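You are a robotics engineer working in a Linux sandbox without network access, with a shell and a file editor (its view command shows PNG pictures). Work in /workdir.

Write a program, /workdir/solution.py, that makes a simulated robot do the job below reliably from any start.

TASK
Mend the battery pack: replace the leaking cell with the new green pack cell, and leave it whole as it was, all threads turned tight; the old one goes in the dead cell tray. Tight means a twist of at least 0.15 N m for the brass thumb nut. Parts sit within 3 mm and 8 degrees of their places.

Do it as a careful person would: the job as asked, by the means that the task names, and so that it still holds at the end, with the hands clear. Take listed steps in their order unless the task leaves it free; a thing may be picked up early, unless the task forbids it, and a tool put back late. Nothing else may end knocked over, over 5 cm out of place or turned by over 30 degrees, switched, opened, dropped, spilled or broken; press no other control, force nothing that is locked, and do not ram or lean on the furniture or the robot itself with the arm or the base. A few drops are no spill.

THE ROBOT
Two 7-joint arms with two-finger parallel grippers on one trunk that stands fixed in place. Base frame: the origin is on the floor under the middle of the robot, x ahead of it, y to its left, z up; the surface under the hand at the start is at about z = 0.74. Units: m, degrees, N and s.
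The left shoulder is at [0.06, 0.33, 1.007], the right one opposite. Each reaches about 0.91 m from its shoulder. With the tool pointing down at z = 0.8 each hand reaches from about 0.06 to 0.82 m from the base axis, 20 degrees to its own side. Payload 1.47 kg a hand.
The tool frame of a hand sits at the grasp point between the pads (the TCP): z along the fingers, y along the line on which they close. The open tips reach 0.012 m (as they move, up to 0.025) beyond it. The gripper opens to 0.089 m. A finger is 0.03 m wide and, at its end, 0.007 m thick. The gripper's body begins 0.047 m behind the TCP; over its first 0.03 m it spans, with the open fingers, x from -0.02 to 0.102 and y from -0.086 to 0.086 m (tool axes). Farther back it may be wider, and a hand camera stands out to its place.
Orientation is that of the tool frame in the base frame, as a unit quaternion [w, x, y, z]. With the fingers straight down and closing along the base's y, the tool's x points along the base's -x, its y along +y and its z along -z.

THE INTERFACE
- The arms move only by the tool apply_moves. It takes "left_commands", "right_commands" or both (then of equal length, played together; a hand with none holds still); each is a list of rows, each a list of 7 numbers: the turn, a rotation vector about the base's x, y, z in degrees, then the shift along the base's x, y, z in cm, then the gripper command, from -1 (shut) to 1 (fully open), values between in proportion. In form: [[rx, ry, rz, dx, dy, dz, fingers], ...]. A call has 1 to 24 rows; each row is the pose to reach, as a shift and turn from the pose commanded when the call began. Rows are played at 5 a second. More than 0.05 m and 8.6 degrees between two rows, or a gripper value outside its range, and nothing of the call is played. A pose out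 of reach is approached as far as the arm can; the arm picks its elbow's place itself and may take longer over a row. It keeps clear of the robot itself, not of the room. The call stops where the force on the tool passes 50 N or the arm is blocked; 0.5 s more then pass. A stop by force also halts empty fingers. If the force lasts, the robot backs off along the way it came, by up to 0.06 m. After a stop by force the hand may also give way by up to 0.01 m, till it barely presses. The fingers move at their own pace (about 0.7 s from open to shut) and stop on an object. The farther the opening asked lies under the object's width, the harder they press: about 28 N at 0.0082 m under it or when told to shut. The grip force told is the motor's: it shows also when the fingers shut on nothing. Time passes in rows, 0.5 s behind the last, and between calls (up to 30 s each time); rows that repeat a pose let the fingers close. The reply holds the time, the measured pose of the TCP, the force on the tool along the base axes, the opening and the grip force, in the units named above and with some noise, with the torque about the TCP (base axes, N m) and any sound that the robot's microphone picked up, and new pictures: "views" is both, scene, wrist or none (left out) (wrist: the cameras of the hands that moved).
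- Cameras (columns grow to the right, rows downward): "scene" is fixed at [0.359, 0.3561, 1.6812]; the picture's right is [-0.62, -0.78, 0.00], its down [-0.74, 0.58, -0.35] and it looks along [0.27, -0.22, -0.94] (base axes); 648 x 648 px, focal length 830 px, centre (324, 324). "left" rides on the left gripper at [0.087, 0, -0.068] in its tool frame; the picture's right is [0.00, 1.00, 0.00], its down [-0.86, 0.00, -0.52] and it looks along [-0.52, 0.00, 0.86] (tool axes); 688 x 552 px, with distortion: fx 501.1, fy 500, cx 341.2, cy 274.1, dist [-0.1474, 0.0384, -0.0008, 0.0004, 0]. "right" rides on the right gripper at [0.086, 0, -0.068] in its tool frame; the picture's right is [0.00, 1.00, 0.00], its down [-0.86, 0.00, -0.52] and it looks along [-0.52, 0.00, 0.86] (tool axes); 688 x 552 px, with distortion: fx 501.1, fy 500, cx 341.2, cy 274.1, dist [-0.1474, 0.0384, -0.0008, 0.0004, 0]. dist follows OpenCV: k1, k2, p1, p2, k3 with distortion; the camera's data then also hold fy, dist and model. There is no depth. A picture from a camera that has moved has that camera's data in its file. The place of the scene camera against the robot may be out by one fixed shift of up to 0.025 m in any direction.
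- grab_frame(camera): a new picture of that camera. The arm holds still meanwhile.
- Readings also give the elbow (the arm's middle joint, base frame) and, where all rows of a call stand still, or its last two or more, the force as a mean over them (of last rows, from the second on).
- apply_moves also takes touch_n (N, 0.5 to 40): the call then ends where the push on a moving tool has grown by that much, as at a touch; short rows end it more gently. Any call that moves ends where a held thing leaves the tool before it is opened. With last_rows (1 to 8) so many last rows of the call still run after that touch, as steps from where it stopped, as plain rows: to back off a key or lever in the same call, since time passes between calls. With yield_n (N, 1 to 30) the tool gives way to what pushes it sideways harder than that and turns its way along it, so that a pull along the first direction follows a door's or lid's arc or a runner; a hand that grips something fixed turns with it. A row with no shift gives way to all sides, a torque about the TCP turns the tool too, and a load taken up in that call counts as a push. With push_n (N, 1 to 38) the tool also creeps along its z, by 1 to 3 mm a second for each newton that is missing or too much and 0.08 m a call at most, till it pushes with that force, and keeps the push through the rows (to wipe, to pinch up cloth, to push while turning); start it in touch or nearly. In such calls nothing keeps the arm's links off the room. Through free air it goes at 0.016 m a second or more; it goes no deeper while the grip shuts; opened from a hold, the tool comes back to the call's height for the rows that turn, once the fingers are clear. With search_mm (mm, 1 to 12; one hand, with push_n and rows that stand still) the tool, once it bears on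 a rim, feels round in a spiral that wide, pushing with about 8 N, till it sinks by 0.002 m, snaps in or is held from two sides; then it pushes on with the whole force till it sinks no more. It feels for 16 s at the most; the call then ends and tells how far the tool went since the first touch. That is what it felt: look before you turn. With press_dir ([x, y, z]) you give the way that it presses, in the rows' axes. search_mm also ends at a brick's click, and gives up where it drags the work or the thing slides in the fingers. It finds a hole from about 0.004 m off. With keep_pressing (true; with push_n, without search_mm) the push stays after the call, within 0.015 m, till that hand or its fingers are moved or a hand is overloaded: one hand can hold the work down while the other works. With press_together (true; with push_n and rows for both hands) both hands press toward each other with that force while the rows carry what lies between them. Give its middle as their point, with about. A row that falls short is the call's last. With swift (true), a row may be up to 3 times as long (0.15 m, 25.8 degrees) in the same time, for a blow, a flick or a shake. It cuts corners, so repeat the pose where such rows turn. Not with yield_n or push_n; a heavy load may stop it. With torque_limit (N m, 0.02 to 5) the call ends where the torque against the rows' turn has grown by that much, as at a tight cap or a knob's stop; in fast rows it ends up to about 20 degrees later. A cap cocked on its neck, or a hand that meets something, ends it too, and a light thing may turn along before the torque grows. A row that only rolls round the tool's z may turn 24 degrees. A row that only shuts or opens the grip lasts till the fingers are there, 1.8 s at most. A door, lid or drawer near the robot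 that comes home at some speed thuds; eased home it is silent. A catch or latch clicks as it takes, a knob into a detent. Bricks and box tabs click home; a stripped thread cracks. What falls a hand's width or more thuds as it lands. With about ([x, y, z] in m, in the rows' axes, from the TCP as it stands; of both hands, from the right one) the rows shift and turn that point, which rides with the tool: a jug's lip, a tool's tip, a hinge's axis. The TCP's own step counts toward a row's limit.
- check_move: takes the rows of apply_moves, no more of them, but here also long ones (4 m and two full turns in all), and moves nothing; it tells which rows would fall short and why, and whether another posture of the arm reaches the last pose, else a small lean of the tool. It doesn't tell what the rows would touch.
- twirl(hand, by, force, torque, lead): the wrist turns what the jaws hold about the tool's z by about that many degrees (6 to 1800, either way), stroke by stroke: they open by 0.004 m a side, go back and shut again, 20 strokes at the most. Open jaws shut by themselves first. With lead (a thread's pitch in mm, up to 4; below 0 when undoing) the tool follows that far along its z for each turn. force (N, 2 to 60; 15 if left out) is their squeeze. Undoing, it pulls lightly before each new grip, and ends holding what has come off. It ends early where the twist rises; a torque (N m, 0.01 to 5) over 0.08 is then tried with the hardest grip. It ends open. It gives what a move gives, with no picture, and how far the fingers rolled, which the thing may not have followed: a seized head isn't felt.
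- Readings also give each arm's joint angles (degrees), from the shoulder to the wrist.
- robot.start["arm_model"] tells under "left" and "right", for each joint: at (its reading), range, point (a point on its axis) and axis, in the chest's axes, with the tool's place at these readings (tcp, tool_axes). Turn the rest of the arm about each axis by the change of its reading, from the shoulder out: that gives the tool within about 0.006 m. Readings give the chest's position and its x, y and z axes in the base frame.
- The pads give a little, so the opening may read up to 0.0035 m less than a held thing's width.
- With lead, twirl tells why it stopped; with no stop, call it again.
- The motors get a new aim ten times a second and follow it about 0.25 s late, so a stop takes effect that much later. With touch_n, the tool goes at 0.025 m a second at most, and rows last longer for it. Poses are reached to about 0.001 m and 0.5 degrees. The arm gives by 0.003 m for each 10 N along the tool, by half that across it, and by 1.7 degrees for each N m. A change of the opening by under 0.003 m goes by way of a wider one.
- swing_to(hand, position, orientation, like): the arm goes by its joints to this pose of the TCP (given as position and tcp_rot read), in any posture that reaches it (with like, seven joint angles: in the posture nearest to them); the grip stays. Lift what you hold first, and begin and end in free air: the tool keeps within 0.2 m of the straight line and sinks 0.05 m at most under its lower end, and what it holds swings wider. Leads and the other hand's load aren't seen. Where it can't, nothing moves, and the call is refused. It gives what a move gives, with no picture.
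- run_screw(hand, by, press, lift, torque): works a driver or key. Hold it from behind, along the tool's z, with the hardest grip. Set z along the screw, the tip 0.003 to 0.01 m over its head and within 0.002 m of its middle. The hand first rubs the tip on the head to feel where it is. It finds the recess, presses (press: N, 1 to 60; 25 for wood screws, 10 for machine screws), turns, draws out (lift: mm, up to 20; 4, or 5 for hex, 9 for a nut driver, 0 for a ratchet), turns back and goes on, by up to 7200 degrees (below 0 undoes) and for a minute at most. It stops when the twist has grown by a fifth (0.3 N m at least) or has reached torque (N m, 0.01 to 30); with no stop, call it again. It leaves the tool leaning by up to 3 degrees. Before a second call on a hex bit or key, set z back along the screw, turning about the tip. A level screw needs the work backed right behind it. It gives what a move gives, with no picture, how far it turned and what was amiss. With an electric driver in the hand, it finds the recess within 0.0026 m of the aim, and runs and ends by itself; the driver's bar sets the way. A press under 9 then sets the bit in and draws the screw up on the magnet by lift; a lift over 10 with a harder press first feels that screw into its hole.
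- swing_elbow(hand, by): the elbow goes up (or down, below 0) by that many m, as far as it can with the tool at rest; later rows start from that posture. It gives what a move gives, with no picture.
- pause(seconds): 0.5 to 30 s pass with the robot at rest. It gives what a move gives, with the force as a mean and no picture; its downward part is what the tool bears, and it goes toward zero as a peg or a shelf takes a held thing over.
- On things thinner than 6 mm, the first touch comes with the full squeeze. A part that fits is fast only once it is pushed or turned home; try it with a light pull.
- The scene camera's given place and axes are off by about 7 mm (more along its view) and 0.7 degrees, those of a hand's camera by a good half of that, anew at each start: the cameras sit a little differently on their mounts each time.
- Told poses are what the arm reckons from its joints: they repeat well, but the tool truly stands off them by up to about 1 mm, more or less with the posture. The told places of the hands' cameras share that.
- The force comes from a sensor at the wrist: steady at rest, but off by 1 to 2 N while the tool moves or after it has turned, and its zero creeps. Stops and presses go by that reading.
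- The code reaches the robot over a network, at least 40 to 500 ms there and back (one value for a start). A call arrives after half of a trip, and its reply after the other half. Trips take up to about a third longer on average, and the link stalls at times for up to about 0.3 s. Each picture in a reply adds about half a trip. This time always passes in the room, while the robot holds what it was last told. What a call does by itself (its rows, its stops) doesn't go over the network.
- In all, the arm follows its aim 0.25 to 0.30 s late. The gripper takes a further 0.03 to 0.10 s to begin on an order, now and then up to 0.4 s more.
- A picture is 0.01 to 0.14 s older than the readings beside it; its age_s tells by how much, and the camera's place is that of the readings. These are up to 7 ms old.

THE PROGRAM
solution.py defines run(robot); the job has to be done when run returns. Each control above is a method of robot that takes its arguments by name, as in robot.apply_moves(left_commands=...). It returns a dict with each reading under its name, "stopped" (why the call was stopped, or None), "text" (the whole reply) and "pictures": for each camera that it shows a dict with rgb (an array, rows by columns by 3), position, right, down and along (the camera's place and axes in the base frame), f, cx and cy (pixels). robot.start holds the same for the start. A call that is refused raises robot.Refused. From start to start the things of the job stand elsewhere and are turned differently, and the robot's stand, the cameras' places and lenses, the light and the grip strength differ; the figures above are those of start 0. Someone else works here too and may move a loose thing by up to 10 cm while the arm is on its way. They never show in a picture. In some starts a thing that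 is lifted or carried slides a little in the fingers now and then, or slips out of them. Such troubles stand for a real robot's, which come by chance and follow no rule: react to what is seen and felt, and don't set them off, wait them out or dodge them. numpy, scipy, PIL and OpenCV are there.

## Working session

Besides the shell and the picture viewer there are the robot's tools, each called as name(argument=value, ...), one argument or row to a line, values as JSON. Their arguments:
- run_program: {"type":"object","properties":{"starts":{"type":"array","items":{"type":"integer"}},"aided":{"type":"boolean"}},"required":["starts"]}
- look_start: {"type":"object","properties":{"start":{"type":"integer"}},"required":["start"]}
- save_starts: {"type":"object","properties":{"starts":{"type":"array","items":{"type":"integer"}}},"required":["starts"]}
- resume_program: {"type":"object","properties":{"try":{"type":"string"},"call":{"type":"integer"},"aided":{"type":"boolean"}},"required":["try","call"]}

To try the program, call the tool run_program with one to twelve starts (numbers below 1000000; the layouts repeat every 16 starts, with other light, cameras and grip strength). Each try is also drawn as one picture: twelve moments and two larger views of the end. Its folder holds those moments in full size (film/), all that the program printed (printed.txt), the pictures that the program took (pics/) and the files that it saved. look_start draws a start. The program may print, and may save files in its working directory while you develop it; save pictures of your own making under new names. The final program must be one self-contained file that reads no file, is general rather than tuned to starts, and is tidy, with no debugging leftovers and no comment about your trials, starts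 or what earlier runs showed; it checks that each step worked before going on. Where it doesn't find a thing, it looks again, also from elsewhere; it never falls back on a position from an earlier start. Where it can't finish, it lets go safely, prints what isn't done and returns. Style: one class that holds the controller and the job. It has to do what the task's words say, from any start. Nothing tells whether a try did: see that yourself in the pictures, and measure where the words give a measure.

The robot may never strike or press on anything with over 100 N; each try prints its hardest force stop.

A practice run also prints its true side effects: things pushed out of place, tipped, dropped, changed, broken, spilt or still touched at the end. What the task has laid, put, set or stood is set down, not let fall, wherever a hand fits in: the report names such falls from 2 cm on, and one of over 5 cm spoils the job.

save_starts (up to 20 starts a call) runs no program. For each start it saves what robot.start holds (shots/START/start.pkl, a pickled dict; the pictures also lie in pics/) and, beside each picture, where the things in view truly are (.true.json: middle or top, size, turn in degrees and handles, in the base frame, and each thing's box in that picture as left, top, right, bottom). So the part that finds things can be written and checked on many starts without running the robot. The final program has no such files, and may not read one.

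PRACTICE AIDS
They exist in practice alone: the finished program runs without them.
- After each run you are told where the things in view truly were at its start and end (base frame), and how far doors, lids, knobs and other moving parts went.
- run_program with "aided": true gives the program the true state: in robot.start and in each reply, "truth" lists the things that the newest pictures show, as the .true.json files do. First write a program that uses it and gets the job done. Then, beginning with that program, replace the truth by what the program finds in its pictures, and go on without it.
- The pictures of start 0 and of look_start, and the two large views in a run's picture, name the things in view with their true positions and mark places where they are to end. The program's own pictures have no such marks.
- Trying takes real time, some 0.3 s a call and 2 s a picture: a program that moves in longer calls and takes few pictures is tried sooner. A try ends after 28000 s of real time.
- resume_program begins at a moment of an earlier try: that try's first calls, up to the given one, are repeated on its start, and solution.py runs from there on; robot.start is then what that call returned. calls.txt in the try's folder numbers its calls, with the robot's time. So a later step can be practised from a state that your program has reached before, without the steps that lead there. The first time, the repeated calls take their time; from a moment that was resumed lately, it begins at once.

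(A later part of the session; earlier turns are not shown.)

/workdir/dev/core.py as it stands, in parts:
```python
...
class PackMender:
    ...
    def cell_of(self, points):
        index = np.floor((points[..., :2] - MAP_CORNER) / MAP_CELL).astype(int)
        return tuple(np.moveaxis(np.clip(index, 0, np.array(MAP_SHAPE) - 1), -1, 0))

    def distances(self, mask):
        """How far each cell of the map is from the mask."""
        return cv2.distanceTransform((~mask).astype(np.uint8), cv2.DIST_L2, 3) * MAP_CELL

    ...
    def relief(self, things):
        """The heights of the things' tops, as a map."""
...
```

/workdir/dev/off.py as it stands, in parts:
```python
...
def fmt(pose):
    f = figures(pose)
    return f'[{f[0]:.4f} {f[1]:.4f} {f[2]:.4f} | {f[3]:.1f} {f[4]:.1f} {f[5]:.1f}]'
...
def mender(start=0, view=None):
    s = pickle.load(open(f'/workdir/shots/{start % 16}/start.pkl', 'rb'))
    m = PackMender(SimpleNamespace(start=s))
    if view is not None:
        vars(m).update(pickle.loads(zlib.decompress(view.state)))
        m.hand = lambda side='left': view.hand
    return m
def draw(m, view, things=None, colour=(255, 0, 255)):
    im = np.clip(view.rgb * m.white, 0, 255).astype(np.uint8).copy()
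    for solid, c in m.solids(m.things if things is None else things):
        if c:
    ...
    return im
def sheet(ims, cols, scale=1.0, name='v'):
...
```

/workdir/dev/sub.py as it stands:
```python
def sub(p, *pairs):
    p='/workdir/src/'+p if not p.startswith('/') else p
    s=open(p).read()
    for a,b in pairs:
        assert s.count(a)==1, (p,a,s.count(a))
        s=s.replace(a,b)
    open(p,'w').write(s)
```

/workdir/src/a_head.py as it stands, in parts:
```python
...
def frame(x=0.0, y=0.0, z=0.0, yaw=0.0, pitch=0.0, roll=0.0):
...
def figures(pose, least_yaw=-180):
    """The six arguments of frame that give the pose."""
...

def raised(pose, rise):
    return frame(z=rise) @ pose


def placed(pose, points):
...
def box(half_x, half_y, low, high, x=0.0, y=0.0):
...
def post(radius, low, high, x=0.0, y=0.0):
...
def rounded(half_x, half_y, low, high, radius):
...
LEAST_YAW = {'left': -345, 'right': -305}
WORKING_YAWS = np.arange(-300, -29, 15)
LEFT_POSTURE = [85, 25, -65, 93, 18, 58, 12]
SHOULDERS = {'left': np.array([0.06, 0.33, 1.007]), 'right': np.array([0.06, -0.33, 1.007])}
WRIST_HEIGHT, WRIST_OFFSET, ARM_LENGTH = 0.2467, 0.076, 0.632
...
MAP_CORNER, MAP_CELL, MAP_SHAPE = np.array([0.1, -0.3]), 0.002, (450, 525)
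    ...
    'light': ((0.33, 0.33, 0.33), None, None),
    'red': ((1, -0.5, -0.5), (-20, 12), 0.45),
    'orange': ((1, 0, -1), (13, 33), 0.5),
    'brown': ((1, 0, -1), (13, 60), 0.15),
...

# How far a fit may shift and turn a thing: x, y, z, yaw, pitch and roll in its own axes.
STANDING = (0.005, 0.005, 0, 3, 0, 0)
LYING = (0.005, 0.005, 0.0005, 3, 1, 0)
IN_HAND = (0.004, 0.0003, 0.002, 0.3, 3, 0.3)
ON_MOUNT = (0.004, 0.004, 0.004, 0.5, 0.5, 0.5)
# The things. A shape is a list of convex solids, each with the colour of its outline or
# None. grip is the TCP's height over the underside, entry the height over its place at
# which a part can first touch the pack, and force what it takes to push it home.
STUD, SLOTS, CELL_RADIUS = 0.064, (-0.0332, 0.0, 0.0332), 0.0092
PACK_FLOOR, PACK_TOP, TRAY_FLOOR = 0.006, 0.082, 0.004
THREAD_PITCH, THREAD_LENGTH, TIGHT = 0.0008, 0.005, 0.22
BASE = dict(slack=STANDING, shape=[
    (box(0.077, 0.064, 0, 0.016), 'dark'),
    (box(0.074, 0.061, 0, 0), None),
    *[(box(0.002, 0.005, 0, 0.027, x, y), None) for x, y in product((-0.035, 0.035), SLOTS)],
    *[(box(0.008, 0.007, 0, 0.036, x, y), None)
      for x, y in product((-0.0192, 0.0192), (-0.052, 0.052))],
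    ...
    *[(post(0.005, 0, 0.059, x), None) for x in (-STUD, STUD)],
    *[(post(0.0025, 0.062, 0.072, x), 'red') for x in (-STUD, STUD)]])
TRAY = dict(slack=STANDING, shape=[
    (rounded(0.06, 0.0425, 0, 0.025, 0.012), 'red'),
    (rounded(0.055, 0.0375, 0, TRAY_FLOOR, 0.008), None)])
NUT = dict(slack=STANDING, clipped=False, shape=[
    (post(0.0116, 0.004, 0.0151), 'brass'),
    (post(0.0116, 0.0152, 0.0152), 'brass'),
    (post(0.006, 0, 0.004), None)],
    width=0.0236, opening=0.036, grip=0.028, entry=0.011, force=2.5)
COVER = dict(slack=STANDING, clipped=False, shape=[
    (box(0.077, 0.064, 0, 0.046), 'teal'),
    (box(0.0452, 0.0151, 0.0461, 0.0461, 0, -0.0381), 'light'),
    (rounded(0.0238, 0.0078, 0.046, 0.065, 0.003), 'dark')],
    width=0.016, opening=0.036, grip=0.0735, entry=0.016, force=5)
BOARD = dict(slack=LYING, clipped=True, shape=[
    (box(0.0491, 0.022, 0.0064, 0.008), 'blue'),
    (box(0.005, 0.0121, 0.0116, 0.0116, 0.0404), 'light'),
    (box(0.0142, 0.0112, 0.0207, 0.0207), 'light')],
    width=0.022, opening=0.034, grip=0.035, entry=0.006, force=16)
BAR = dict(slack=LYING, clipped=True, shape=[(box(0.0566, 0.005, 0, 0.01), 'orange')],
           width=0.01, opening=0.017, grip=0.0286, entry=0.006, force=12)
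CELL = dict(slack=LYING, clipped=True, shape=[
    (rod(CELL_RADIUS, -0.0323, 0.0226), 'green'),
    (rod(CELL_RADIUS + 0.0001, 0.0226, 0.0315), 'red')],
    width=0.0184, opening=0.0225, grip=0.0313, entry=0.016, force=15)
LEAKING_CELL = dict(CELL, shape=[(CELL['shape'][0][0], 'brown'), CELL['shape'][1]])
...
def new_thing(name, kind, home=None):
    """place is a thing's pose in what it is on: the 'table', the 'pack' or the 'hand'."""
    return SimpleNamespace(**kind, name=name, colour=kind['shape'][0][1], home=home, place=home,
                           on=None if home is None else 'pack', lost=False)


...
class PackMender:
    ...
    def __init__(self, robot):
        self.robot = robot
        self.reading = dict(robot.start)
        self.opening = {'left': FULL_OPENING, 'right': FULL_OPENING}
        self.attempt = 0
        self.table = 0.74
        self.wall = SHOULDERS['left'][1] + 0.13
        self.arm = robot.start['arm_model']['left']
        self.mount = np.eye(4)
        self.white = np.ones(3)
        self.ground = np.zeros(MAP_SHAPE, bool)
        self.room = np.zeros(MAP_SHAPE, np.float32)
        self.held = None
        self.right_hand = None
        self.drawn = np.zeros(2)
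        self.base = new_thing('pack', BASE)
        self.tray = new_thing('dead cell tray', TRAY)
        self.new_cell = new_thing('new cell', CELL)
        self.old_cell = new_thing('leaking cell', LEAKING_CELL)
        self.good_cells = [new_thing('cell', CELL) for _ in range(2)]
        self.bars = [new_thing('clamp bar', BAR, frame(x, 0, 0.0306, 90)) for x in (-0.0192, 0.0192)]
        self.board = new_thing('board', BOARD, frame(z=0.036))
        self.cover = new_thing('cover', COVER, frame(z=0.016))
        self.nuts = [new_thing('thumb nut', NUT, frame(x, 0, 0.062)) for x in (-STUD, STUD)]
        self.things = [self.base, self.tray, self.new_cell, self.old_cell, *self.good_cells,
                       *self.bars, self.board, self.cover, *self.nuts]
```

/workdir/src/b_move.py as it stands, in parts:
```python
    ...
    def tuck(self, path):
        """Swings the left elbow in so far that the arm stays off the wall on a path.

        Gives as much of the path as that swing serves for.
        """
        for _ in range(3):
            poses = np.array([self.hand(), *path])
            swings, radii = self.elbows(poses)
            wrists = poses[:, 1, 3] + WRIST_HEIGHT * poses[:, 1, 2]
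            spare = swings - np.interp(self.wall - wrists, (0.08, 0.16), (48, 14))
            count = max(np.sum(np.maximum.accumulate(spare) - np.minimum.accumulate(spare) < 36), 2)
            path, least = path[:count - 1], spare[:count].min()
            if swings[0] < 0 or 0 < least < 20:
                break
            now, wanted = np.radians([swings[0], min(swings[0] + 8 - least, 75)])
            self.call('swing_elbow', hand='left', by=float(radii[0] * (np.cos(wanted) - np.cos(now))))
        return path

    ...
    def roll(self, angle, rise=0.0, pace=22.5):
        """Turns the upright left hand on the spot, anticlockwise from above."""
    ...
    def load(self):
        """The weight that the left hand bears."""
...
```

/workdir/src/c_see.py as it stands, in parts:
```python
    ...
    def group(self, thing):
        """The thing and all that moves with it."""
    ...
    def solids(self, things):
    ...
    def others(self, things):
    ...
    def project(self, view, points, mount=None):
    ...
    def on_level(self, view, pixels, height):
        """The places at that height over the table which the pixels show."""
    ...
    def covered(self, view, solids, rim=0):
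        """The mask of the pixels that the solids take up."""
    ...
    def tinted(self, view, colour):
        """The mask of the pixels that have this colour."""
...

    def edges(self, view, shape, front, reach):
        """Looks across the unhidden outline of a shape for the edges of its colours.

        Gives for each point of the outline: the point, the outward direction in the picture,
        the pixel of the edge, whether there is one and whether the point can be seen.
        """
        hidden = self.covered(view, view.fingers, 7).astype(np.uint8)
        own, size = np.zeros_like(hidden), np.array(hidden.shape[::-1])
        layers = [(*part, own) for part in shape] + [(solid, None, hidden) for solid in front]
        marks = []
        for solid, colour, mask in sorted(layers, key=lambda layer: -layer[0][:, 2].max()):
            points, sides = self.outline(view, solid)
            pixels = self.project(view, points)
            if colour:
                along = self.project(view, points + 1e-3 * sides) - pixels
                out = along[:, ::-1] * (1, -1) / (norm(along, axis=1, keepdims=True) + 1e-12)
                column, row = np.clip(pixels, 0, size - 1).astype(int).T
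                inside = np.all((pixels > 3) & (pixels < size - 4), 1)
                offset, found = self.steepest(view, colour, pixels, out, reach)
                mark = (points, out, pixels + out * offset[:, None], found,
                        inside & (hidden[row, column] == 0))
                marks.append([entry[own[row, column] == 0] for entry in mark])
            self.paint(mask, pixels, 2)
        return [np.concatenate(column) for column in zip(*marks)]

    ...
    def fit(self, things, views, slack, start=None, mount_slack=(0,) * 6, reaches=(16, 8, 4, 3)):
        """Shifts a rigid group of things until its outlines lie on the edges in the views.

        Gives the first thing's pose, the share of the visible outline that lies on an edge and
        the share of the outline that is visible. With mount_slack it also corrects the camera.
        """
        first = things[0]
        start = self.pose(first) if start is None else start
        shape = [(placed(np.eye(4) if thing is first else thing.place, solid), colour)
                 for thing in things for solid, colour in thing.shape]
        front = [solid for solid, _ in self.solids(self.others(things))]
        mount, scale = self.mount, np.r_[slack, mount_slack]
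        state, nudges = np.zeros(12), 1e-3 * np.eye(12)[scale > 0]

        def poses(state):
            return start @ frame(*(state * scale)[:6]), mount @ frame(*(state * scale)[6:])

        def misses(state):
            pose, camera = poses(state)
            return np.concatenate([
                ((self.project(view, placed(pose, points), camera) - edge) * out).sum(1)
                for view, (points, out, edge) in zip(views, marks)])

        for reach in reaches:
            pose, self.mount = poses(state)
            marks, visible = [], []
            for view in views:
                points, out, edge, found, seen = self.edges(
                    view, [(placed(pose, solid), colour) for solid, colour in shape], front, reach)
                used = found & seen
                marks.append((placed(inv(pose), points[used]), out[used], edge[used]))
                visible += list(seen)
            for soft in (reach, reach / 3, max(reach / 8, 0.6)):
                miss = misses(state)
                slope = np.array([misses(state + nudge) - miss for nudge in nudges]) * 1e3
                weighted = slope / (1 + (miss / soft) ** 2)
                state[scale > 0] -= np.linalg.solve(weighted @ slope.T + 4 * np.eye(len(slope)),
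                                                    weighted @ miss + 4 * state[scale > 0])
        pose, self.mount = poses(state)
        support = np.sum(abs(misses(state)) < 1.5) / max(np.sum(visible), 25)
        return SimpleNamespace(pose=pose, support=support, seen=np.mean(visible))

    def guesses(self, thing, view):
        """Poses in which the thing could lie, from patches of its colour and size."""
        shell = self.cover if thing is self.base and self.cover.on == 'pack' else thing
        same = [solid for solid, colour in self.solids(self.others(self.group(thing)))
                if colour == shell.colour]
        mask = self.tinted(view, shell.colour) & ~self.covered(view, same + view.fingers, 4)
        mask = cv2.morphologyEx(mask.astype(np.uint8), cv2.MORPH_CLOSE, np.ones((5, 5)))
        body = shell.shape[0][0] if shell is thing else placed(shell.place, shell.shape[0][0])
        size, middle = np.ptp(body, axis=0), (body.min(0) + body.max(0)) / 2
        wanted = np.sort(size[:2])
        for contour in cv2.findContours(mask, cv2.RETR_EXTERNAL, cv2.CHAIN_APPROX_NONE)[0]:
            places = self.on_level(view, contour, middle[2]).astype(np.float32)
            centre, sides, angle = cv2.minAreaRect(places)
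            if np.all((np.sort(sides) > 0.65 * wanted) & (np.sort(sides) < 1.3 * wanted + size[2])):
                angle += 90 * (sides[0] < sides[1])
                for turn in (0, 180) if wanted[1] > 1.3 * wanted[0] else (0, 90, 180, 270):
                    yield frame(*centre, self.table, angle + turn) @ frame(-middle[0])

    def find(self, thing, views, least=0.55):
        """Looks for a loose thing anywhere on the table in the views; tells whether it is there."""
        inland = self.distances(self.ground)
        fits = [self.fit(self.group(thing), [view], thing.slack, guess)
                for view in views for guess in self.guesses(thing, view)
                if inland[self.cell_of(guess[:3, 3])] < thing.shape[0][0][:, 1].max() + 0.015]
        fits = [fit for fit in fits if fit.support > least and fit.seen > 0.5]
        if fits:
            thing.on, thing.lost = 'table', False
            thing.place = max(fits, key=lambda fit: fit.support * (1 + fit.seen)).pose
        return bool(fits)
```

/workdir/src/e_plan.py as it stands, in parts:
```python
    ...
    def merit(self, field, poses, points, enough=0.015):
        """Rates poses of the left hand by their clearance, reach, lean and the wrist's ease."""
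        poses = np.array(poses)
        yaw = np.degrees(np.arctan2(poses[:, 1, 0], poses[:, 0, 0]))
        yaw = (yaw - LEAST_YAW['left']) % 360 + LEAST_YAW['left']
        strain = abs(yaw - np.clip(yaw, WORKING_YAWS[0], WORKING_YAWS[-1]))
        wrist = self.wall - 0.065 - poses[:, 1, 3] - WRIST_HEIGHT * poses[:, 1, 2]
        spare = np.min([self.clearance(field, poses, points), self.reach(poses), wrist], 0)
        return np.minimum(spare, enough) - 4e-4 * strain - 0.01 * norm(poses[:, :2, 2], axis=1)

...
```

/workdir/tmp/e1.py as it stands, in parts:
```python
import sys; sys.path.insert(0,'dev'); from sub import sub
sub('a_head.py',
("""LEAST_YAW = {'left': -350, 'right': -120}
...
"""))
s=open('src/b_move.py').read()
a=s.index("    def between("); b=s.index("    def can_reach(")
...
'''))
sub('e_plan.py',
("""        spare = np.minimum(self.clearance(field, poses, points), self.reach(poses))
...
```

View /workdir/tmp/v.png

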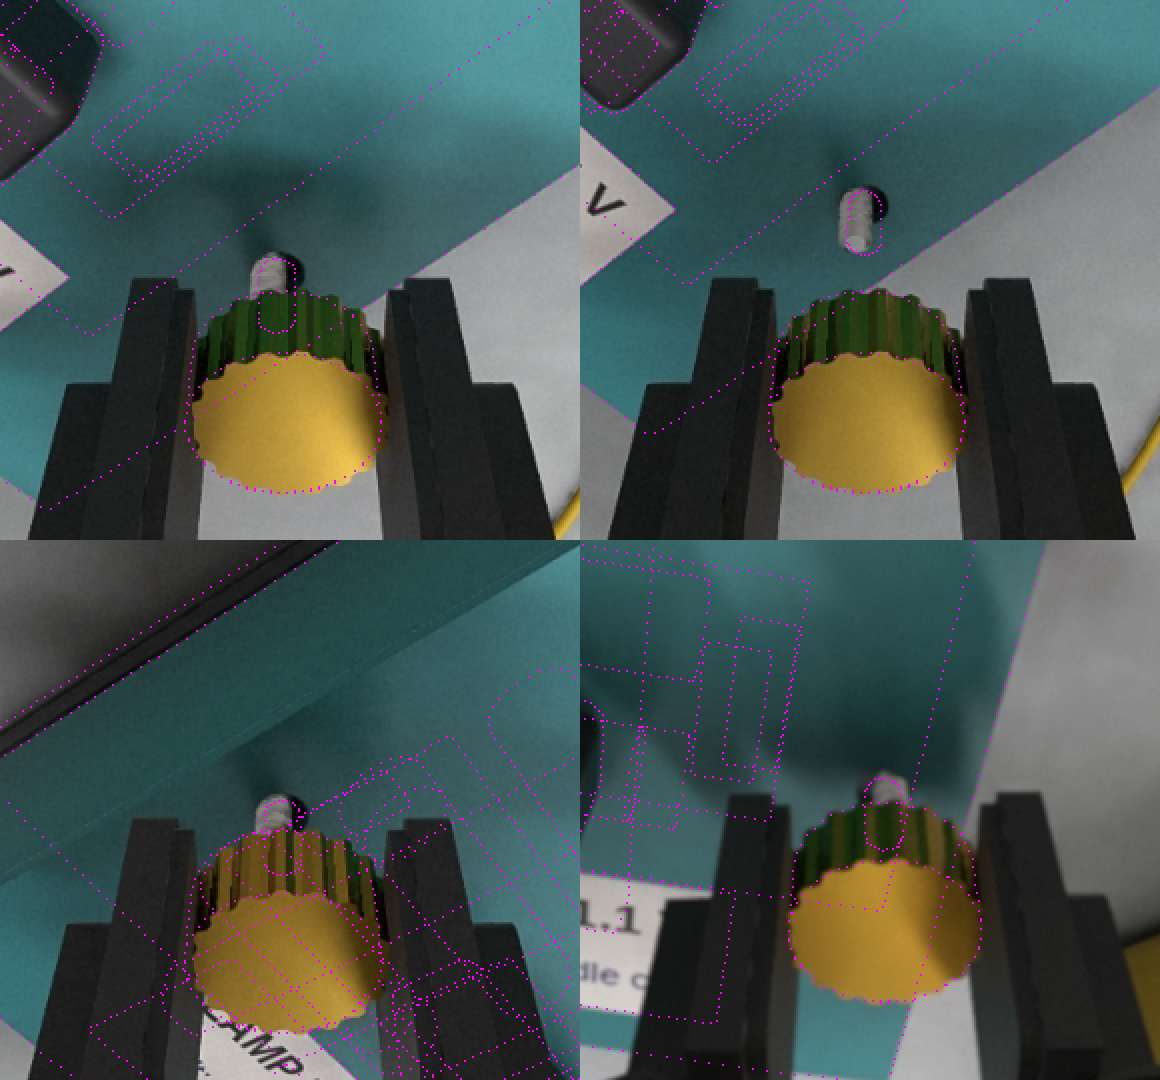

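```bash
cd /workdir && awk '{ if ($1 ~ /^[0-9]+$/) n=$1; if ((n>=578 && n<=615) || n>=915) print }' runs/023_start6/log.txt | grep -v "check\|tuck" | sed -E 's/ j[-0-9,]+//; s/ sw[-0-9]+//; s/<go//' | cut -c1-215 | awk 'NR<12 || NR>28'; cat runs/023_start6/printed.txt | tail -12 | cut -c1-400
```

```text
578 VIEW 75 look<reach_for<wind_up<screw
   fit pack(table) v[75] [0.4437 0.2160 0.7405 | -124.2 0.0 0.0] sup 0.82 seen 0.75 d [0.0002 0.0001 0.0000 | 0.0 0.0 0.0]
579 t=1072.7 move<settle<reach_for<wind_up [2] l[0.4078 0.1627 0.8990 | -165.1 -0.2 -0.4] F[0.0, 0.1, -0.2] T0.01 w0.0365
580 t=1076.3 move<creep<reach_for<wind_up [14, 2.5] l[0.4077 0.1626 0.8350 | -165.6 -0.3 -0.0] F[-0.1, 0.1, 0.2] T0.0 w0.0365
581 VIEW 76 look<reach_for<wind_up<screw
   fit pack(table) v[76] [0.4436 0.2159 0.7405 | -124.3 0.0 0.0] sup 0.75 seen 0.60 d [0.0001 0.0000 0.0000 | -0.1 0.0 0.0]
584 t=1081.7 roll<wind_up<screw<put_on [5] l[0.4077 0.1627 0.8348 | -74.7 -0.0 0.2] F[-0.2, 0.2, 0.2] T-0.01 w0.0365
585 t=1090.4 screw<put_on twirl['left', 180, 60, 0.22, 0.8] l[0.4069 0.1669 0.8348 | 105.1 0.2 -0.1] F[0.0, 0.2, 0.0] T-0.01 w0.0357
586 t=1092.8 roll<screw<put_on [8] l[0.4077 0.1671 0.8349 | -74.8 0.2 0.0] F[-0.1, 0.2, 0.0] T-0.01 w0.0357
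587 t=1101.3 screw<put_on twirl['left', 180, 60, 0.22, 0.8] l[0.4069 0.1642 0.8346 | 105.1 -0.2 -0.1] F[0.0, 0.2, 0.1] T-0.01 w0.0357
588 t=1103.8 roll<screw<put_on [8] l[0.4068 0.1639 0.8347 | -74.8 -0.1 0.4] F[-0.1, 0.3, -0.2] T-0.01 w0.0357
606 t=1204.6 roll<screw<put_on [9] l[0.4015 0.1720 0.8352 | -74.6 0.2 -0.1] F[-0.5, 0.1, 0.0] T-0.01 w0.0357
607 t=1213.5 screw<put_on twirl['left', 180, 60, 0.22, 0.8] l[0.4009 0.1709 0.8357 | 105.0 -0.2 0.1] F[-0.2, 0.4, 0.0] T0.0 w0.0357
608 t=1216.1 roll<screw<put_on [9] l[0.4006 0.1707 0.8352 | -74.5 0.1 0.2] F[-0.3, 0.3, 0.1] T-0.01 w0.0357
609 t=1229.7 screw<put_on twirl['left', 180, 60, 0.22, 0.8] l[0.3999 0.1706 0.8345 | -110.4 0.1 -0.1] F[-0.1, 0.0, -0.1] T0.0 w0.0357 STOP the twist at the wrist rose to
610 t=1231.0 fingers<screw<put_on [2] l[0.3999 0.1706 0.8345 | -110.4 0.1 -0.1] F[-0.1, 0.1, -0.2] T0.0 w0.0357
611 VIEW 77 look<screw<put_on
   fit pack(table) v[77] [0.4425 0.2192 0.7405 | -130.3 0.0 0.0] sup 0.71 seen 0.61 d [-0.0021 -0.0027 0.0000 | -6.0 0.0 0.0]
612 t=1232.9 move<touch_top<touch_top<screw [2] l[0.4020 0.1702 0.8549 | -110.4 0.2 -0.1] F[-0.1, -0.1, -0.2] T0.0 w0.0357
613 t=1234.8 fingers<touch_top<touch_top<screw [2] l[0.4005 0.1701 0.8543 | -110.4 0.1 -0.1] F[-0.1, 0.2, -0.4] T0.0 w0.0
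614 t=1238.3 feel<touch_top<touch_top<screw [19, 2.5] l[0.4012 0.1705 0.8411 | -110.4 0.1 -0.1] F[0.0, -0.2, 0.8] T0.01 w0.0 STOP stopped in row 14 (left hand):
615 t=1240.0 move<touch_top<touch_top<screw [4] l[0.4009 0.1705 0.8628 | -110.4 0.1 -0.1] F[-0.1, -0.1, 0.1] T0.0 w0.0
   top of thumb nut: -1.30 mm
== STEP 16 fit the thumb nut call 615 t=1240.0
915 t=1963.2 move<touch_top<touch_top<screw [4] l[0.4848 0.2757 0.8622 | -110.8 0.0 0.0] F[-0.1, -0.1, -0.1] T0.0 w0.0
   top of thumb nut: -1.30 mm
== STEP 17 tighten the first thumb nut again call 915 t=1963.2
916 t=1965.1 fingers<reach_for<wind_up<screw [2] l[0.4848 0.2756 0.8621 | -110.8 0.0 0.0] F[-0.2, -0.3, -0.2] T0.0 w0.0361
   chose [0.3991 0.1808 0.8292 | -113.1 0.0 0.0] [0.015  0.0149 0.0149 0.0149]
919 t=1970.5 move<travel<reach_for<wind_up [6] l[0.3987 0.1807 0.8944 | -113.0 -0.1 0.2] F[0.0, 0.0, -0.1] T0.0 w0.0361
920 VIEW 116 look<reach_for<wind_up<screw
   fit pack(table) v[116] [0.4424 0.2287 0.7405 | -132.2 0.0 0.0] sup 0.90 seen 0.51 d [-0.0006 -0.0000 0.0000 | -0.0 0.0 0.0]
921 t=1972.4 move<settle<reach_for<wind_up [2] l[0.4003 0.1813 0.8942 | -113.0 0.3 -0.2] F[-0.4, 0.0, -0.1] T0.0 w0.0361
922 t=1973.6 move<settle<reach_for<wind_up [2] l[0.3989 0.1809 0.8942 | -113.0 -0.1 0.2] F[-0.3, -0.1, -0.1] T0.0 w0.0361
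923 t=1977.5 move<creep<reach_for<wind_up [15, 2.5] l[0.3999 0.1818 0.8291 | -113.4 -0.1 -0.1] F[0.0, -0.4, 0.6] T0.01 w0.0361
924 VIEW 117 look<reach_for<wind_up<screw
   fit pack(table) v[117] [0.4423 0.2286 0.7405 | -131.9 0.0 0.0] sup 0.69 seen 0.37 d [0.0001 -0.0001 0.0000 | 0.2 0.0 0.0]
925 t=1979.4 move<settle<reach_for<wind_up [2] l[0.3989 0.1804 0.8291 | -112.8 -0.1 -0.1] F[-0.1, 0.0, -0.2] T0.01 w0.0361
926 t=1980.7 move<settle<reach_for<wind_up [2] l[0.3997 0.1814 0.8292 | -112.8 -0.1 -0.1] F[-0.1, -0.1, 0.1] T0.0 w0.0361
927 t=1982.2 roll<wind_up<screw [2] l[0.3998 0.1814 0.8292 | -75.0 -0.1 -0.1] F[0.0, 0.4, 0.2] T0.0 w0.0361
928 t=1994.7 screw twirl['left', 180, 60, 0.22, 0.8] l[0.3996 0.1812 0.8295 | -77.4 -0.1 -0.1] F[-0.2, 0.1, 0.1] T0.0 w0.0361 STOP the twist at the wrist rose to
929 t=1996.0 fingers<screw [2] l[0.3996 0.1812 0.8295 | -77.4 -0.1 -0.1] F[-0.1, 0.1, 0.0] T0.0 w0.0361
930 VIEW 118 look<screw
   fit pack(table) v[118] [0.4419 0.2292 0.7405 | -132.1 0.0 0.0] sup 0.75 seen 0.47 d [-0.0002 -0.0007 0.0000 | -0.1 0.0 0.0]
931 t=1997.8 move<touch_top<touch_top<screw [2] l[0.3990 0.1819 0.8540 | -77.3 -0.2 -0.0] F[-0.1, 0.0, 0.0] T-0.01 w0.0361
932 t=1999.5 fingers<touch_top<touch_top<screw [2] l[0.3990 0.1818 0.8540 | -77.4 -0.1 -0.1] F[-0.1, 0.3, -0.1] T-0.01 w0.0
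933 t=2003.1 feel<touch_top<touch_top<screw [19, 2.5] l[0.3987 0.1817 0.8412 | -77.4 -0.1 -0.1] F[-0.2, -0.3, 1.0] T0.01 w0.0 STOP stopped in row 14 (left hand):
934 t=2004.8 move<touch_top<touch_top<screw [4] l[0.3990 0.1820 0.8621 | -77.4 -0.2 -0.0] F[0.1, -0.1, 0.1] T0.0 w0.0
   top of thumb nut: -1.20 mm
== STEP 18 push the pack back call 934 t=2004.8
== STEP 19 draw the hands back call 934 t=2004.8
935 t=2006.5 move<withdraw [4] l[0.3990 0.1824 0.9407 | -77.3 -0.2 -0.0] F[-0.1, -0.3, 0.1] T-0.01 w0.0
== END 2006.5 cpu 63.77422848
Trying to fit the clamp bar: the clamp bar is not where it was
Trying to fit the thumb nut: the pack is not where it was
The pack is mended.
```

```bash
cd /workdir && cp -r src src_023 && python - <<'E'
import sys; sys.path.insert(0,'dev')
from sub import sub
sub('a_head.py',
("""def raised(pose, rise):""",
'''def pitch_of(pose):
    """How far a pose's z axis leans toward x, up to a little over half a turn backward."""
    return (np.degrees(np.arctan2(pose[0, 2], pose[2, 2])) + 200) % 360 - 200


def raised(pose, rise):'''),
("""WORKING_YAWS = np.arange(-300, -29, 15)
""","""WORKING_YAWS = np.arange(-300, -29, 15)
LEAN_RANGE = (-20, 55)
"""),
("""    'red': ((1, -0.5, -0.5), (-20, 12), 0.45),
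""","""    'steel': ((1, 0, 0), None, None),
    'red': ((1, -0.5, -0.5), (-20, 12), 0.45),
"""),
("""# How far a fit may shift and turn a thing: x, y, z, yaw, pitch and roll in its own axes.
STANDING = (0.005, 0.005, 0, 3, 0, 0)
LYING = (0.005, 0.005, 0.0005, 3, 1, 0)
""","""# How far a fit may shift and turn a thing: along it, across it, up, yaw, pitch and roll.
STANDING = (0.005, 0.005, 0, 3, 0, 0)
LYING = (0.005, 0.005, 0.0005, 3, 1, 0)
FALLEN = (0.005, 0.005, 0.005, 8, 8, 8)
"""),
("""# None. grip is the TCP's height over the underside, entry the height over its place at
# which a part can first touch the pack, and force what it takes to push it home.
""","""# None. grip is the TCP's height over the underside, entry the height over its place at
# which a part can first touch the pack, force what it takes to push it home, and rests are
# the pitches near which it can end up after a fall.
"""),
("""    *[(post(0.0025, 0.062, 0.072, x), 'red') for x in (-STUD, STUD)]])""",
"""    *[(post(0.0025, 0.062, 0.072, x), 'steel') for x in (-STUD, STUD)]])"""),
("""    (post(0.0116, 0.0152, 0.0152), 'brass'),
    (post(0.006, 0, 0.004), None)],
    width=0.0236, opening=0.036, grip=0.028, entry=0.011, force=2.5)""",
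"""    *[(post(0.0116, face, face), 'brass') for face in (0.0039, 0.0152)],
    (post(0.006, 0.0001, 0.004), None),
    (post(0.0025, 0, 0), 'dark')],
    width=0.0236, opening=0.036, grip=0.028, entry=0.011, force=2.5, rests=(0, 35, 90, 180))"""),
("""    (box(0.0452, 0.0151, 0.0461, 0.0461, 0, -0.0381), 'light'),
    (rounded(0.0238, 0.0078, 0.046, 0.065, 0.003), 'dark')],
    width=0.016, opening=0.036, grip=0.0735, entry=0.016, force=5)""",
"""    (box(0.077, 0.064, 0.04605, 0.04605), 'teal'),
    *[(post(0.0035, 0.0461, 0.0461, x), 'red') for x in (-STUD, STUD)],
    (box(0.0452, 0.0151, 0.0461, 0.0461, 0, -0.0381), 'light'),
    (rounded(0.0238, 0.0078, 0.046, 0.065, 0.003), 'dark')],
    width=0.016, opening=0.036, grip=0.0735, entry=0.016, force=5, rests=(0,))"""),
("entry=0.006, force=16)","entry=0.006, force=16, rests=(0,))"),
("entry=0.006, force=12)","entry=0.006, force=12, rests=(0,))"),
("entry=0.016, force=15)","entry=0.016, force=15, rests=(0, 40))"),
("""    return SimpleNamespace(**kind, name=name, colour=kind['shape'][0][1], home=home, place=home,
                           on=None if home is None else 'pack', lost=False)""",
"""    body, colour = kind['shape'][0]
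    return SimpleNamespace(**{'rests': (), **kind}, name=name, body=body, colour=colour,
                           middle=(body.min(0) + body.max(0)) / 2, slender=np.ptp(body[:, 1]) < 0.02,
                           home=home, place=home, on=None if home is None else 'pack',
                           lost=False, seated=False)"""),
("SHOULDERS['left'][1] + 0.13","SHOULDERS['left'][1] + 0.16"),
("        self.drawn = np.zeros(2)\n","        self.origin = None\n"),
)
sub('b_move.py',("(0.08, 0.16), (48, 14)","(0.11, 0.19), (48, 14)"))
sub('e_plan.py',("self.wall - 0.065 -","self.wall - 0.095 -"))
sub('c_see.py',
("""        Gives the first thing's pose, the share of the visible outline that lies on an edge and
        the share of the outline that is visible. With mount_slack it also corrects the camera.
""","""        Gives the first thing's pose, the share of the visible outline that lies on an edge, the
        share of the outline that is visible and a score by which to compare fits. With
        mount_slack it also corrects the camera.
"""),
("""        state, nudges = np.zeros(12), 1e-3 * np.eye(12)[scale > 0]

        def poses(state):
            return start @ frame(*(state * scale)[:6]), mount @ frame(*(state * scale)[6:])
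""","""        state, nudges = np.zeros(12), 1e-3 * np.eye(12)[scale > 0]
        axes = frame(*placed(start, first.middle), np.degrees(np.arctan2(-start[0, 1], start[1, 1])))
        rest = inv(axes) @ start

        def poses(state):
            return axes @ frame(*(state * scale)[:6]) @ rest, mount @ frame(*(state * scale)[6:])
"""),
("""        support = np.sum(abs(misses(state)) < 1.5) / max(np.sum(visible), 25)
        return SimpleNamespace(pose=pose, support=support, seen=np.mean(visible))
""","""        hits = np.sum(abs(misses(state)) < 1.5)
        return SimpleNamespace(pose=pose, support=hits / max(np.sum(visible), 25),
                               seen=np.mean(visible), score=hits - 0.3 * np.sum(visible))

    def patches(self, thing, view, colour):
        \"\"\"The mask of the pixels in a colour that no other known thing accounts for.\"\"\"
        same = [solid for solid, tint in self.solids(self.others(self.group(thing))) if tint == colour]
        return self.tinted(view, colour) & ~self.covered(view, same + view.fingers, 4)
"""),
("""        same = [solid for solid, colour in self.solids(self.others(self.group(thing)))
                if colour == shell.colour]
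        mask = self.tinted(view, shell.colour) & ~self.covered(view, same + view.fingers, 4)
        mask = cv2.morphologyEx(mask.astype(np.uint8), cv2.MORPH_CLOSE, np.ones((5, 5)))
        body = shell.shape[0][0] if shell is thing else placed(shell.place, shell.shape[0][0])
""","""        mask = self.patches(thing, view, shell.colour).astype(np.uint8)
        mask = cv2.morphologyEx(mask, cv2.MORPH_CLOSE, np.ones((5, 5)))
        body = shell.body if shell is thing else placed(shell.place, shell.body)
"""),
("Poses in which the thing could lie, from","Poses in which the thing could stand on the table, from"),
("Looks for a loose thing anywhere on the table in the views;","Looks for a thing that stands anywhere on the table in the views;"),
("thing.shape[0][0][:, 1].max() + 0.015]","thing.body[:, 1].max() + 0.015]"),
)
open('src/c_see.py','a').write('''
    def likelihood(self, part, view):
        """For each pixel, how much it speaks for or against showing the part."""
        mask = self.patches(part, view, part.colour).astype(np.uint8)
        _, labels, stats, _ = cv2.connectedComponentsWithStats(mask)
        largest = norm(np.ptp(part.body, axis=0)) * view.focus[0] / (view.camera[2, 3] - self.table - 0.1)
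        mask = (mask > 0) & (stats[:, 2:4].max(1) < largest)[labels]
        weights = np.select([mask, self.covered(view, view.fingers, 4), self.tinted(view, part.colour)],
                            [1, 0, 0.3], -0.6)
        return cv2.GaussianBlur(weights.astype(np.float32), (0, 0), 2)

    def tumbles(self, part, views):
        """Poses at any height and tilt in which a part covers patches of its colour in all views."""
        random, body = np.random.default_rng(self.attempt), part.body - part.middle
        ends, radius = body[random.integers(len(body), size=(2, 80))], norm(body, axis=1).max()
        points = ends[0] + (ends[1] - ends[0]) * random.random((80, 1)) ** 2
        tops = np.maximum(self.relief(self.others([part])), np.minimum(self.room, 0.03))
        tops = cv2.dilate(tops, np.ones((int(2 * radius / MAP_CELL),) * 2)) + 0.008
        offshore = self.distances(self.ground) > 0.03
        weights, seeds = [self.likelihood(part, view) for view in views], []
        for view, weight in zip(views, weights):
            pixels = np.argwhere(weight > 0.5)[:, ::-1]
            if len(pixels):
                heights = part.middle[2] + np.maximum(random.uniform(-0.04, 0.08, (1500, 1)), 0)
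                places = self.on_level(view, random.choice(pixels, 1500), heights)
                seeds += list(np.c_[places, self.table + heights, random.uniform(0, 360, 1500)])

        def rate(rows):
            turns = Rotation.from_euler('ZYX', rows[:, 3:], degrees=True).as_matrix()
            low = rows[:, 2] + (turns[:, 2] @ body.T).min(1) - self.table
            rows[:, 2] += np.clip(low, 0, tops[self.cell_of(rows)]) - low
            world = rows[:, None, :3] + points @ turns.transpose(0, 2, 1)
            return -1e3 * offshore[self.cell_of(rows)] + sum(
                cv2.remap(weight, self.project(view, world).astype(np.float32), None, cv2.INTER_NEAREST).mean(1)
                / norm(rows[:, :3] - view.camera[:3, 3], axis=1) ** 2 for view, weight in zip(views, weights))

        for pitch in part.rests if seeds else ():
            rows = np.c_[seeds, np.tile((pitch, 0), (len(seeds), 1))]
            rows = rows[np.argsort(-rate(rows))[:40:5]]
            for spread in 0.75 ** np.arange(12):
                steps = random.normal(size=(len(rows), 60, 6)) * random.integers(2, size=(len(rows), 60, 6))
                steps[:, 0] = 0
                brood = rows[:, None] + steps * spread * (*[0.25 * radius] * 3, 15, 120 * radius, 120 * radius)
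                rows = brood[range(len(rows)), rate(brood.reshape(-1, 6)).reshape(-1, 60).argmax(1)]
            for row, turn in product(rows[rate(rows) > 0], (0, 180)):
                yield frame(*row) @ frame(yaw=turn) @ frame(*-part.middle)

    def locate(self, part, views):
        """The pose of a part that lies anyhow in the views, or None."""
        fits = [self.fit([part], views, FALLEN, start) for start in self.tumbles(part, views)]
        fits = [fit for fit in fits if fit.support > 0.5 and fit.seen > 0.3
                and min(placed(fit.pose, solid)[:, 2].min() for solid, _ in part.shape) > self.table - 0.0025]
        if not fits:
            return None
        pose = max(fits, key=lambda fit: fit.score).pose
        if part.slender:
            pose = frame(*placed(pose, part.middle), *figures(pose)[3:5]) @ frame(*-part.middle)
        return pose
''')
E
cat > dev/off2.py <<'E'
from off import *
def upgrade(m):
    """Gives the things of an old saved state the present shapes."""
    for t in m.things:
        kind={'pack':BASE,'dead cell tray':TRAY,'new cell':CELL,'cell':CELL,'leaking cell':LEAKING_CELL,'clamp bar':BAR,'board':BOARD,'cover':COVER,'thumb nut':NUT}[t.name]
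        n=new_thing(t.name,kind)
        for k,v in vars(n).items():
            if k not in ('home','place','on','lost','seated'): setattr(t,k,v)
    return m
def full(run,n):
    v=load('runs/'+run,n); m=mender(0)
    f=sorted(glob.glob(f'runs/{run}/state0[1-2]_*.bin'))[0]
    vars(m).update(pickle.loads(zlib.decompress(open(f,'rb').read())))
    vars(m).update(pickle.loads(zlib.decompress(v.state))); m.hand=lambda side='left': v.hand
    return upgrade(m),v
def truth(v,name):
    return [(t['centre'],t['yaw'],t['tilt']) for t in v.truth or [] if t['name']==name and 'centre' in t]
E
python - <<'E'
import sys,time; sys.path.insert(0,'dev')
from off2 import *
ims=[]
for run,ns,get,name,h in (('023_start10',(19,20),lambda m:m.cover,'battery pack cover',0.033),('023_start3',(17,),lambda m:m.nuts[0],'brass thumb nut',0.0076)):
    m,v=full(run,ns[0]); views=[load('runs/'+run,n) for n in ns]
    t=time.time(); part=get(m); p=m.locate(part,views); print(time.time()-t, p is not None and fmt(p@frame(z=h)), truth(v,name))
    if p is not None:
        f=m.fit([part],views,FALLEN,p); print(f.support,f.seen,f.score)
        part.on,part.place='table',p
    ims+=[draw(m,v,[part]) for v in views]
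sheet(ims,2,0.8)
E
```

```text
2.8338844776153564 False [([0.636, 0.208, 0.801], -105.0, 11)]
5.318703651428223 [0.6073 0.2536 0.7476 | 13.9 0.2 -177.0] [([0.608, 0.254, 0.747], 124.0, 180), ([0.684, 0.044, 0.809], -40.0, 0)]
0.7567567567567568 1.0 16.9
```

View /workdir/tmp/v.png

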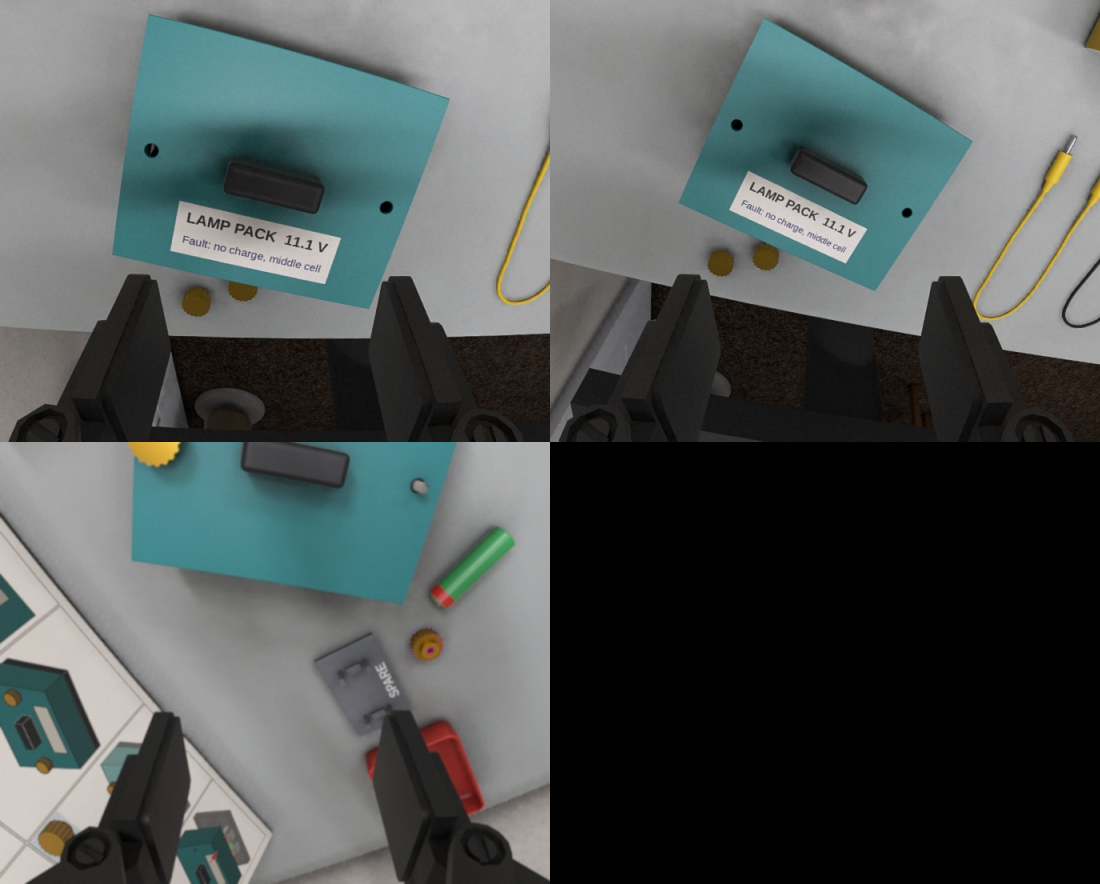

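```bash
cd /workdir && python - <<'E'
import sys; sys.path.insert(0,'dev')
from sub import sub
sub('c_see.py',("""        mask = self.patches(part, view, part.colour).astype(np.uint8)
        _, labels, stats, _ = cv2.connectedComponentsWithStats(mask)
        largest = norm(np.ptp(part.body, axis=0)) * view.focus[0] / (view.camera[2, 3] - self.table - 0.1)
        mask = (mask > 0) & (stats[:, 2:4].max(1) < largest)[labels]
        weights = np.select([mask, self.covered(view, view.fingers, 4), self.tinted(view, part.colour)],
                            [1, 0, 0.3], -0.6)
        return cv2.GaussianBlur(weights.astype(np.float32), (0, 0), 2)
""","""        weights = np.select([self.covered(view, view.fingers, 4), self.tinted(view, part.colour)],
                            [0, 0.3], -0.6).astype(np.float32)
        mask = self.patches(part, view, part.colour).astype(np.uint8)
        largest = norm(np.ptp(part.body, axis=0)) * view.focus[0] / (view.camera[2, 3] - self.table - 0.1)
        for contour in cv2.findContours(mask, cv2.RETR_EXTERNAL, cv2.CHAIN_APPROX_NONE)[0]:
            if 5 < np.ptp(contour, axis=0).max() < largest:
                cv2.fillConvexPoly(weights, cv2.convexHull(contour), 1)
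        return cv2.GaussianBlur(weights, (0, 0), 2)
"""))
E
python - <<'E'
import sys,time; sys.path.insert(0,'dev')
from off2 import *
run,ns='023_start10',(19,20)
m,v=full(run,ns[0]); views=[load('runs/'+run,n) for n in ns]
part=m.cover
for s in m.tumbles(part,views):
    f=m.fit([part],views,FALLEN,s); g=m.fit([part],views,FALLEN,s,reaches=(32,32,16,8,4,3))
    print(fmt(s@frame(z=0.033)),fmt(f.pose@frame(z=0.033)),round(f.support,2),fmt(g.pose@frame(z=0.033)),round(g.support,2))
E
```

```text
[0.6950 0.2384 0.8476 | 110.6 2.3 -15.8] [0.6954 0.2402 0.8489 | 115.6 4.7 -12.3] 0.03 [0.7070 0.2370 0.8459 | 109.5 13.1 -4.3] 0.03
[0.6950 0.2384 0.8476 | -69.4 -2.3 15.8] [0.6954 0.2402 0.8488 | -64.3 -4.7 12.3] 0.03 [0.7073 0.2364 0.8463 | -71.1 -12.5 5.7] 0.04
[0.6317 0.2007 0.8487 | -115.8 55.7 7.3] [0.6323 0.1982 0.8484 | -113.7 52.1 11.1] 0.16 [0.6316 0.1964 0.8439 | -113.0 50.0 9.5] 0.17
[0.6317 0.2007 0.8487 | 64.2 -55.7 -7.3] [0.6323 0.1982 0.8484 | 66.3 -52.1 -11.1] 0.16 [0.6316 0.1964 0.8439 | 67.0 -50.0 -9.4] 0.17
[0.6508 0.1752 0.8716 | 73.2 -19.2 -54.6] [0.6531 0.1768 0.8709 | 70.1 -18.9 -58.1] 0.09 [0.6487 0.1841 0.8661 | 72.9 -15.7 -60.8] 0.2
[0.6508 0.1752 0.8716 | -106.8 19.2 54.6] [0.6531 0.1769 0.8709 | -109.8 18.8 58.1] 0.08 [0.6487 0.1841 0.8661 | -107.1 15.7 60.8] 0.2
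[0.7015 0.2321 0.8398 | -170.6 -4.5 32.1] [0.6992 0.2322 0.8411 | -167.5 -6.6 29.5] 0.05 [0.7088 0.2022 0.8204 | 169.6 -23.7 26.6] 0.25
[0.7015 0.2321 0.8398 | 9.4 4.5 -32.1] [0.6991 0.2319 0.8415 | 12.5 5.1 -30.3] 0.05 [0.7095 0.2023 0.8216 | -10.3 23.9 -27.5] 0.25
[0.6256 0.2050 0.8089 | 76.5 -2.9 -18.8] [0.6340 0.2066 0.8058 | 75.2 -0.6 1.3] 0.47 [0.6357 0.2063 0.8015 | 75.5 0.1 11.2] 0.92
[0.6256 0.2050 0.8089 | -103.5 2.9 18.8] [0.6340 0.2066 0.8058 | -104.8 0.6 -1.3] 0.47 [0.6357 0.2063 0.8015 | -104.5 -0.1 -11.2] 0.92
[0.6326 0.2064 0.7954 | 74.8 -2.6 5.5] [0.6357 0.2063 0.8014 | 75.5 0.1 11.2] 0.92 [0.6357 0.2063 0.8014 | 75.5 0.1 11.2] 0.92
[0.6326 0.2064 0.7954 | -105.2 2.6 -5.5] [0.6357 0.2063 0.8014 | -104.5 -0.1 -11.2] 0.92 [0.6357 0.2063 0.8014 | -104.5 -0.1 -11.2] 0.92
[0.7029 0.2447 0.8830 | -148.3 28.5 8.8] [0.7135 0.2449 0.8875 | -152.4 23.0 8.0] 0.03 [0.7136 0.2548 0.8874 | -141.1 11.7 16.1] 0.04
[0.7029 0.2447 0.8830 | 31.7 -28.5 -8.8] [0.7137 0.2450 0.8876 | 27.7 -22.7 -8.3] 0.03 [0.7129 0.2551 0.8872 | 39.1 -12.0 -16.2] 0.05
[0.6791 0.1942 0.8966 | -11.0 -38.7 2.5] [0.6807 0.1955 0.8939 | -12.2 -30.5 -1.8] 0.18 [0.6630 0.2055 0.8822 | -19.2 -35.1 6.0] 0.28
[0.6791 0.1942 0.8966 | 169.0 38.7 -2.5] [0.6806 0.1956 0.8939 | 167.8 30.5 1.8] 0.18 [0.6631 0.2055 0.8824 | 160.8 35.1 -6.2] 0.28
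```

```bash
cd /workdir && python - <<'E'
import sys; sys.path.insert(0,'dev')
from sub import sub
sub('c_see.py',("[0, 0.3], -0.6)","[0, 0.3], -1)"),
("/ norm(rows[:, :3] - view.camera[:3, 3], axis=1) ** 2 for view","/ norm(rows[:, :3] - view.camera[:3, 3], axis=1) for view"),
("random.random((80, 1)) ** 2","random.random((80, 1)) ** 3"),
("    def edges(self, view, shape, front, reach):","    def edges(self, view, pose, shape, front, reach):"),
("""        layers = [(*part, own) for part in shape] + [(solid, None, hidden) for solid in front]
        marks = []
        for solid, colour, mask in sorted(layers, key=lambda layer: -layer[0][:, 2].max()):
""","""        middle = shape[0][0].mean(0)
        centre = placed(pose, middle)
        facing = np.sign(pose[:3, 2] @ (view.camera[:3, 3] - centre))
        layers = [(centre[2] + np.max(facing * (solid - middle)[:, 2]), placed(pose, solid), colour, own)
                  for solid, colour in shape]
        layers += [(solid[:, 2].max(), solid, None, hidden) for solid in front]
        marks = []
        for _, solid, colour, mask in sorted(layers, key=lambda layer: -layer[0]):
"""),
("""self.edges(
                    view, [(placed(pose, solid), colour) for solid, colour in shape], front, reach)""","self.edges(view, pose, shape, front, reach)"),
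("self.fit([part], views, FALLEN, start) for start in self.tumbles(part, views)]","self.fit([part], views, FALLEN, start, reaches=(24, 16, 8, 4, 3))\n                for start in self.tumbles(part, views)]"),
)
E
python - <<'E'
import sys,time; sys.path.insert(0,'dev')
from off2 import *
run,ns='023_start10',(19,20)
m,v=full(run,ns[0]); views=[load('runs/'+run,n) for n in ns]
part=m.cover
for s in m.tumbles(part,views):
    g=m.fit([part],views,FALLEN,s,reaches=(24,16,8,4,3))
    print(fmt(s@frame(z=0.033)),fmt(g.pose@frame(z=0.033)),round(g.support,2),g.score)
E
```

```text
[0.6320 0.2056 0.7918 | -105.2 3.5 -7.4] [0.6357 0.2063 0.8016 | -104.5 -0.0 -11.2] 0.95 616.0
[0.6320 0.2056 0.7918 | 74.8 -3.5 7.4] [0.6357 0.2063 0.8015 | 75.5 0.1 11.2] 0.67 366.8
[0.6316 0.2064 0.7929 | -105.5 3.3 -7.1] [0.6357 0.2063 0.8016 | -104.5 -0.0 -11.2] 0.95 616.0
[0.6316 0.2064 0.7929 | 74.5 -3.3 7.1] [0.6357 0.2063 0.8015 | 75.5 0.1 11.2] 0.67 366.8
[0.6512 0.2135 0.7757 | 138.4 1.2 0.3] [0.6493 0.2136 0.7821 | 139.3 5.1 8.2] 0.04 -245.39999999999998
[0.6512 0.2135 0.7757 | -41.6 -1.2 -0.3] [0.6483 0.2101 0.7805 | -42.8 -0.5 0.3] 0.05 -230.09999999999997
[0.6299 0.2029 0.7943 | -106.2 13.0 -3.9] [0.6357 0.2063 0.8016 | -104.5 -0.0 -11.2] 0.95 616.0
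[0.6299 0.2029 0.7943 | 73.8 -13.0 3.9] [0.6357 0.2063 0.8015 | 75.5 0.1 11.2] 0.67 366.8
[0.6760 0.1871 0.8126 | 88.0 -29.6 -5.6] [0.6780 0.1929 0.8011 | 73.5 -10.8 11.1] 0.26 -35.0
[0.6760 0.1871 0.8126 | -92.0 29.6 5.6] [0.6742 0.1888 0.8188 | -97.5 26.7 1.8] 0.1 -207.3
[0.6130 0.2205 0.8010 | 163.1 16.6 6.6] [0.6225 0.2236 0.8099 | 162.3 24.7 -5.8] 0.22 -78.0
[0.6130 0.2205 0.8010 | -16.9 -16.6 -6.6] [0.6228 0.2210 0.8142 | -15.7 -26.7 1.9] 0.22 -82.80000000000001
[0.6136 0.2058 0.7742 | -14.7 -0.4 0.0] [0.6208 0.2064 0.7745 | -14.5 2.5 0.0] 0.21 -85.0
[0.6136 0.2058 0.7742 | 165.3 0.4 0.0] [0.6214 0.2060 0.7763 | 165.5 -1.4 -0.0] 0.21 -91.89999999999998
[0.6820 0.2213 0.8121 | 19.0 -6.1 -11.1] [0.6896 0.2170 0.8231 | 19.5 -14.1 -27.5] 0.05 -238.89999999999998
[0.6820 0.2213 0.8121 | -161.0 6.1 11.1] [0.6853 0.2202 0.8195 | -155.9 11.8 22.2] 0.03 -245.7
```

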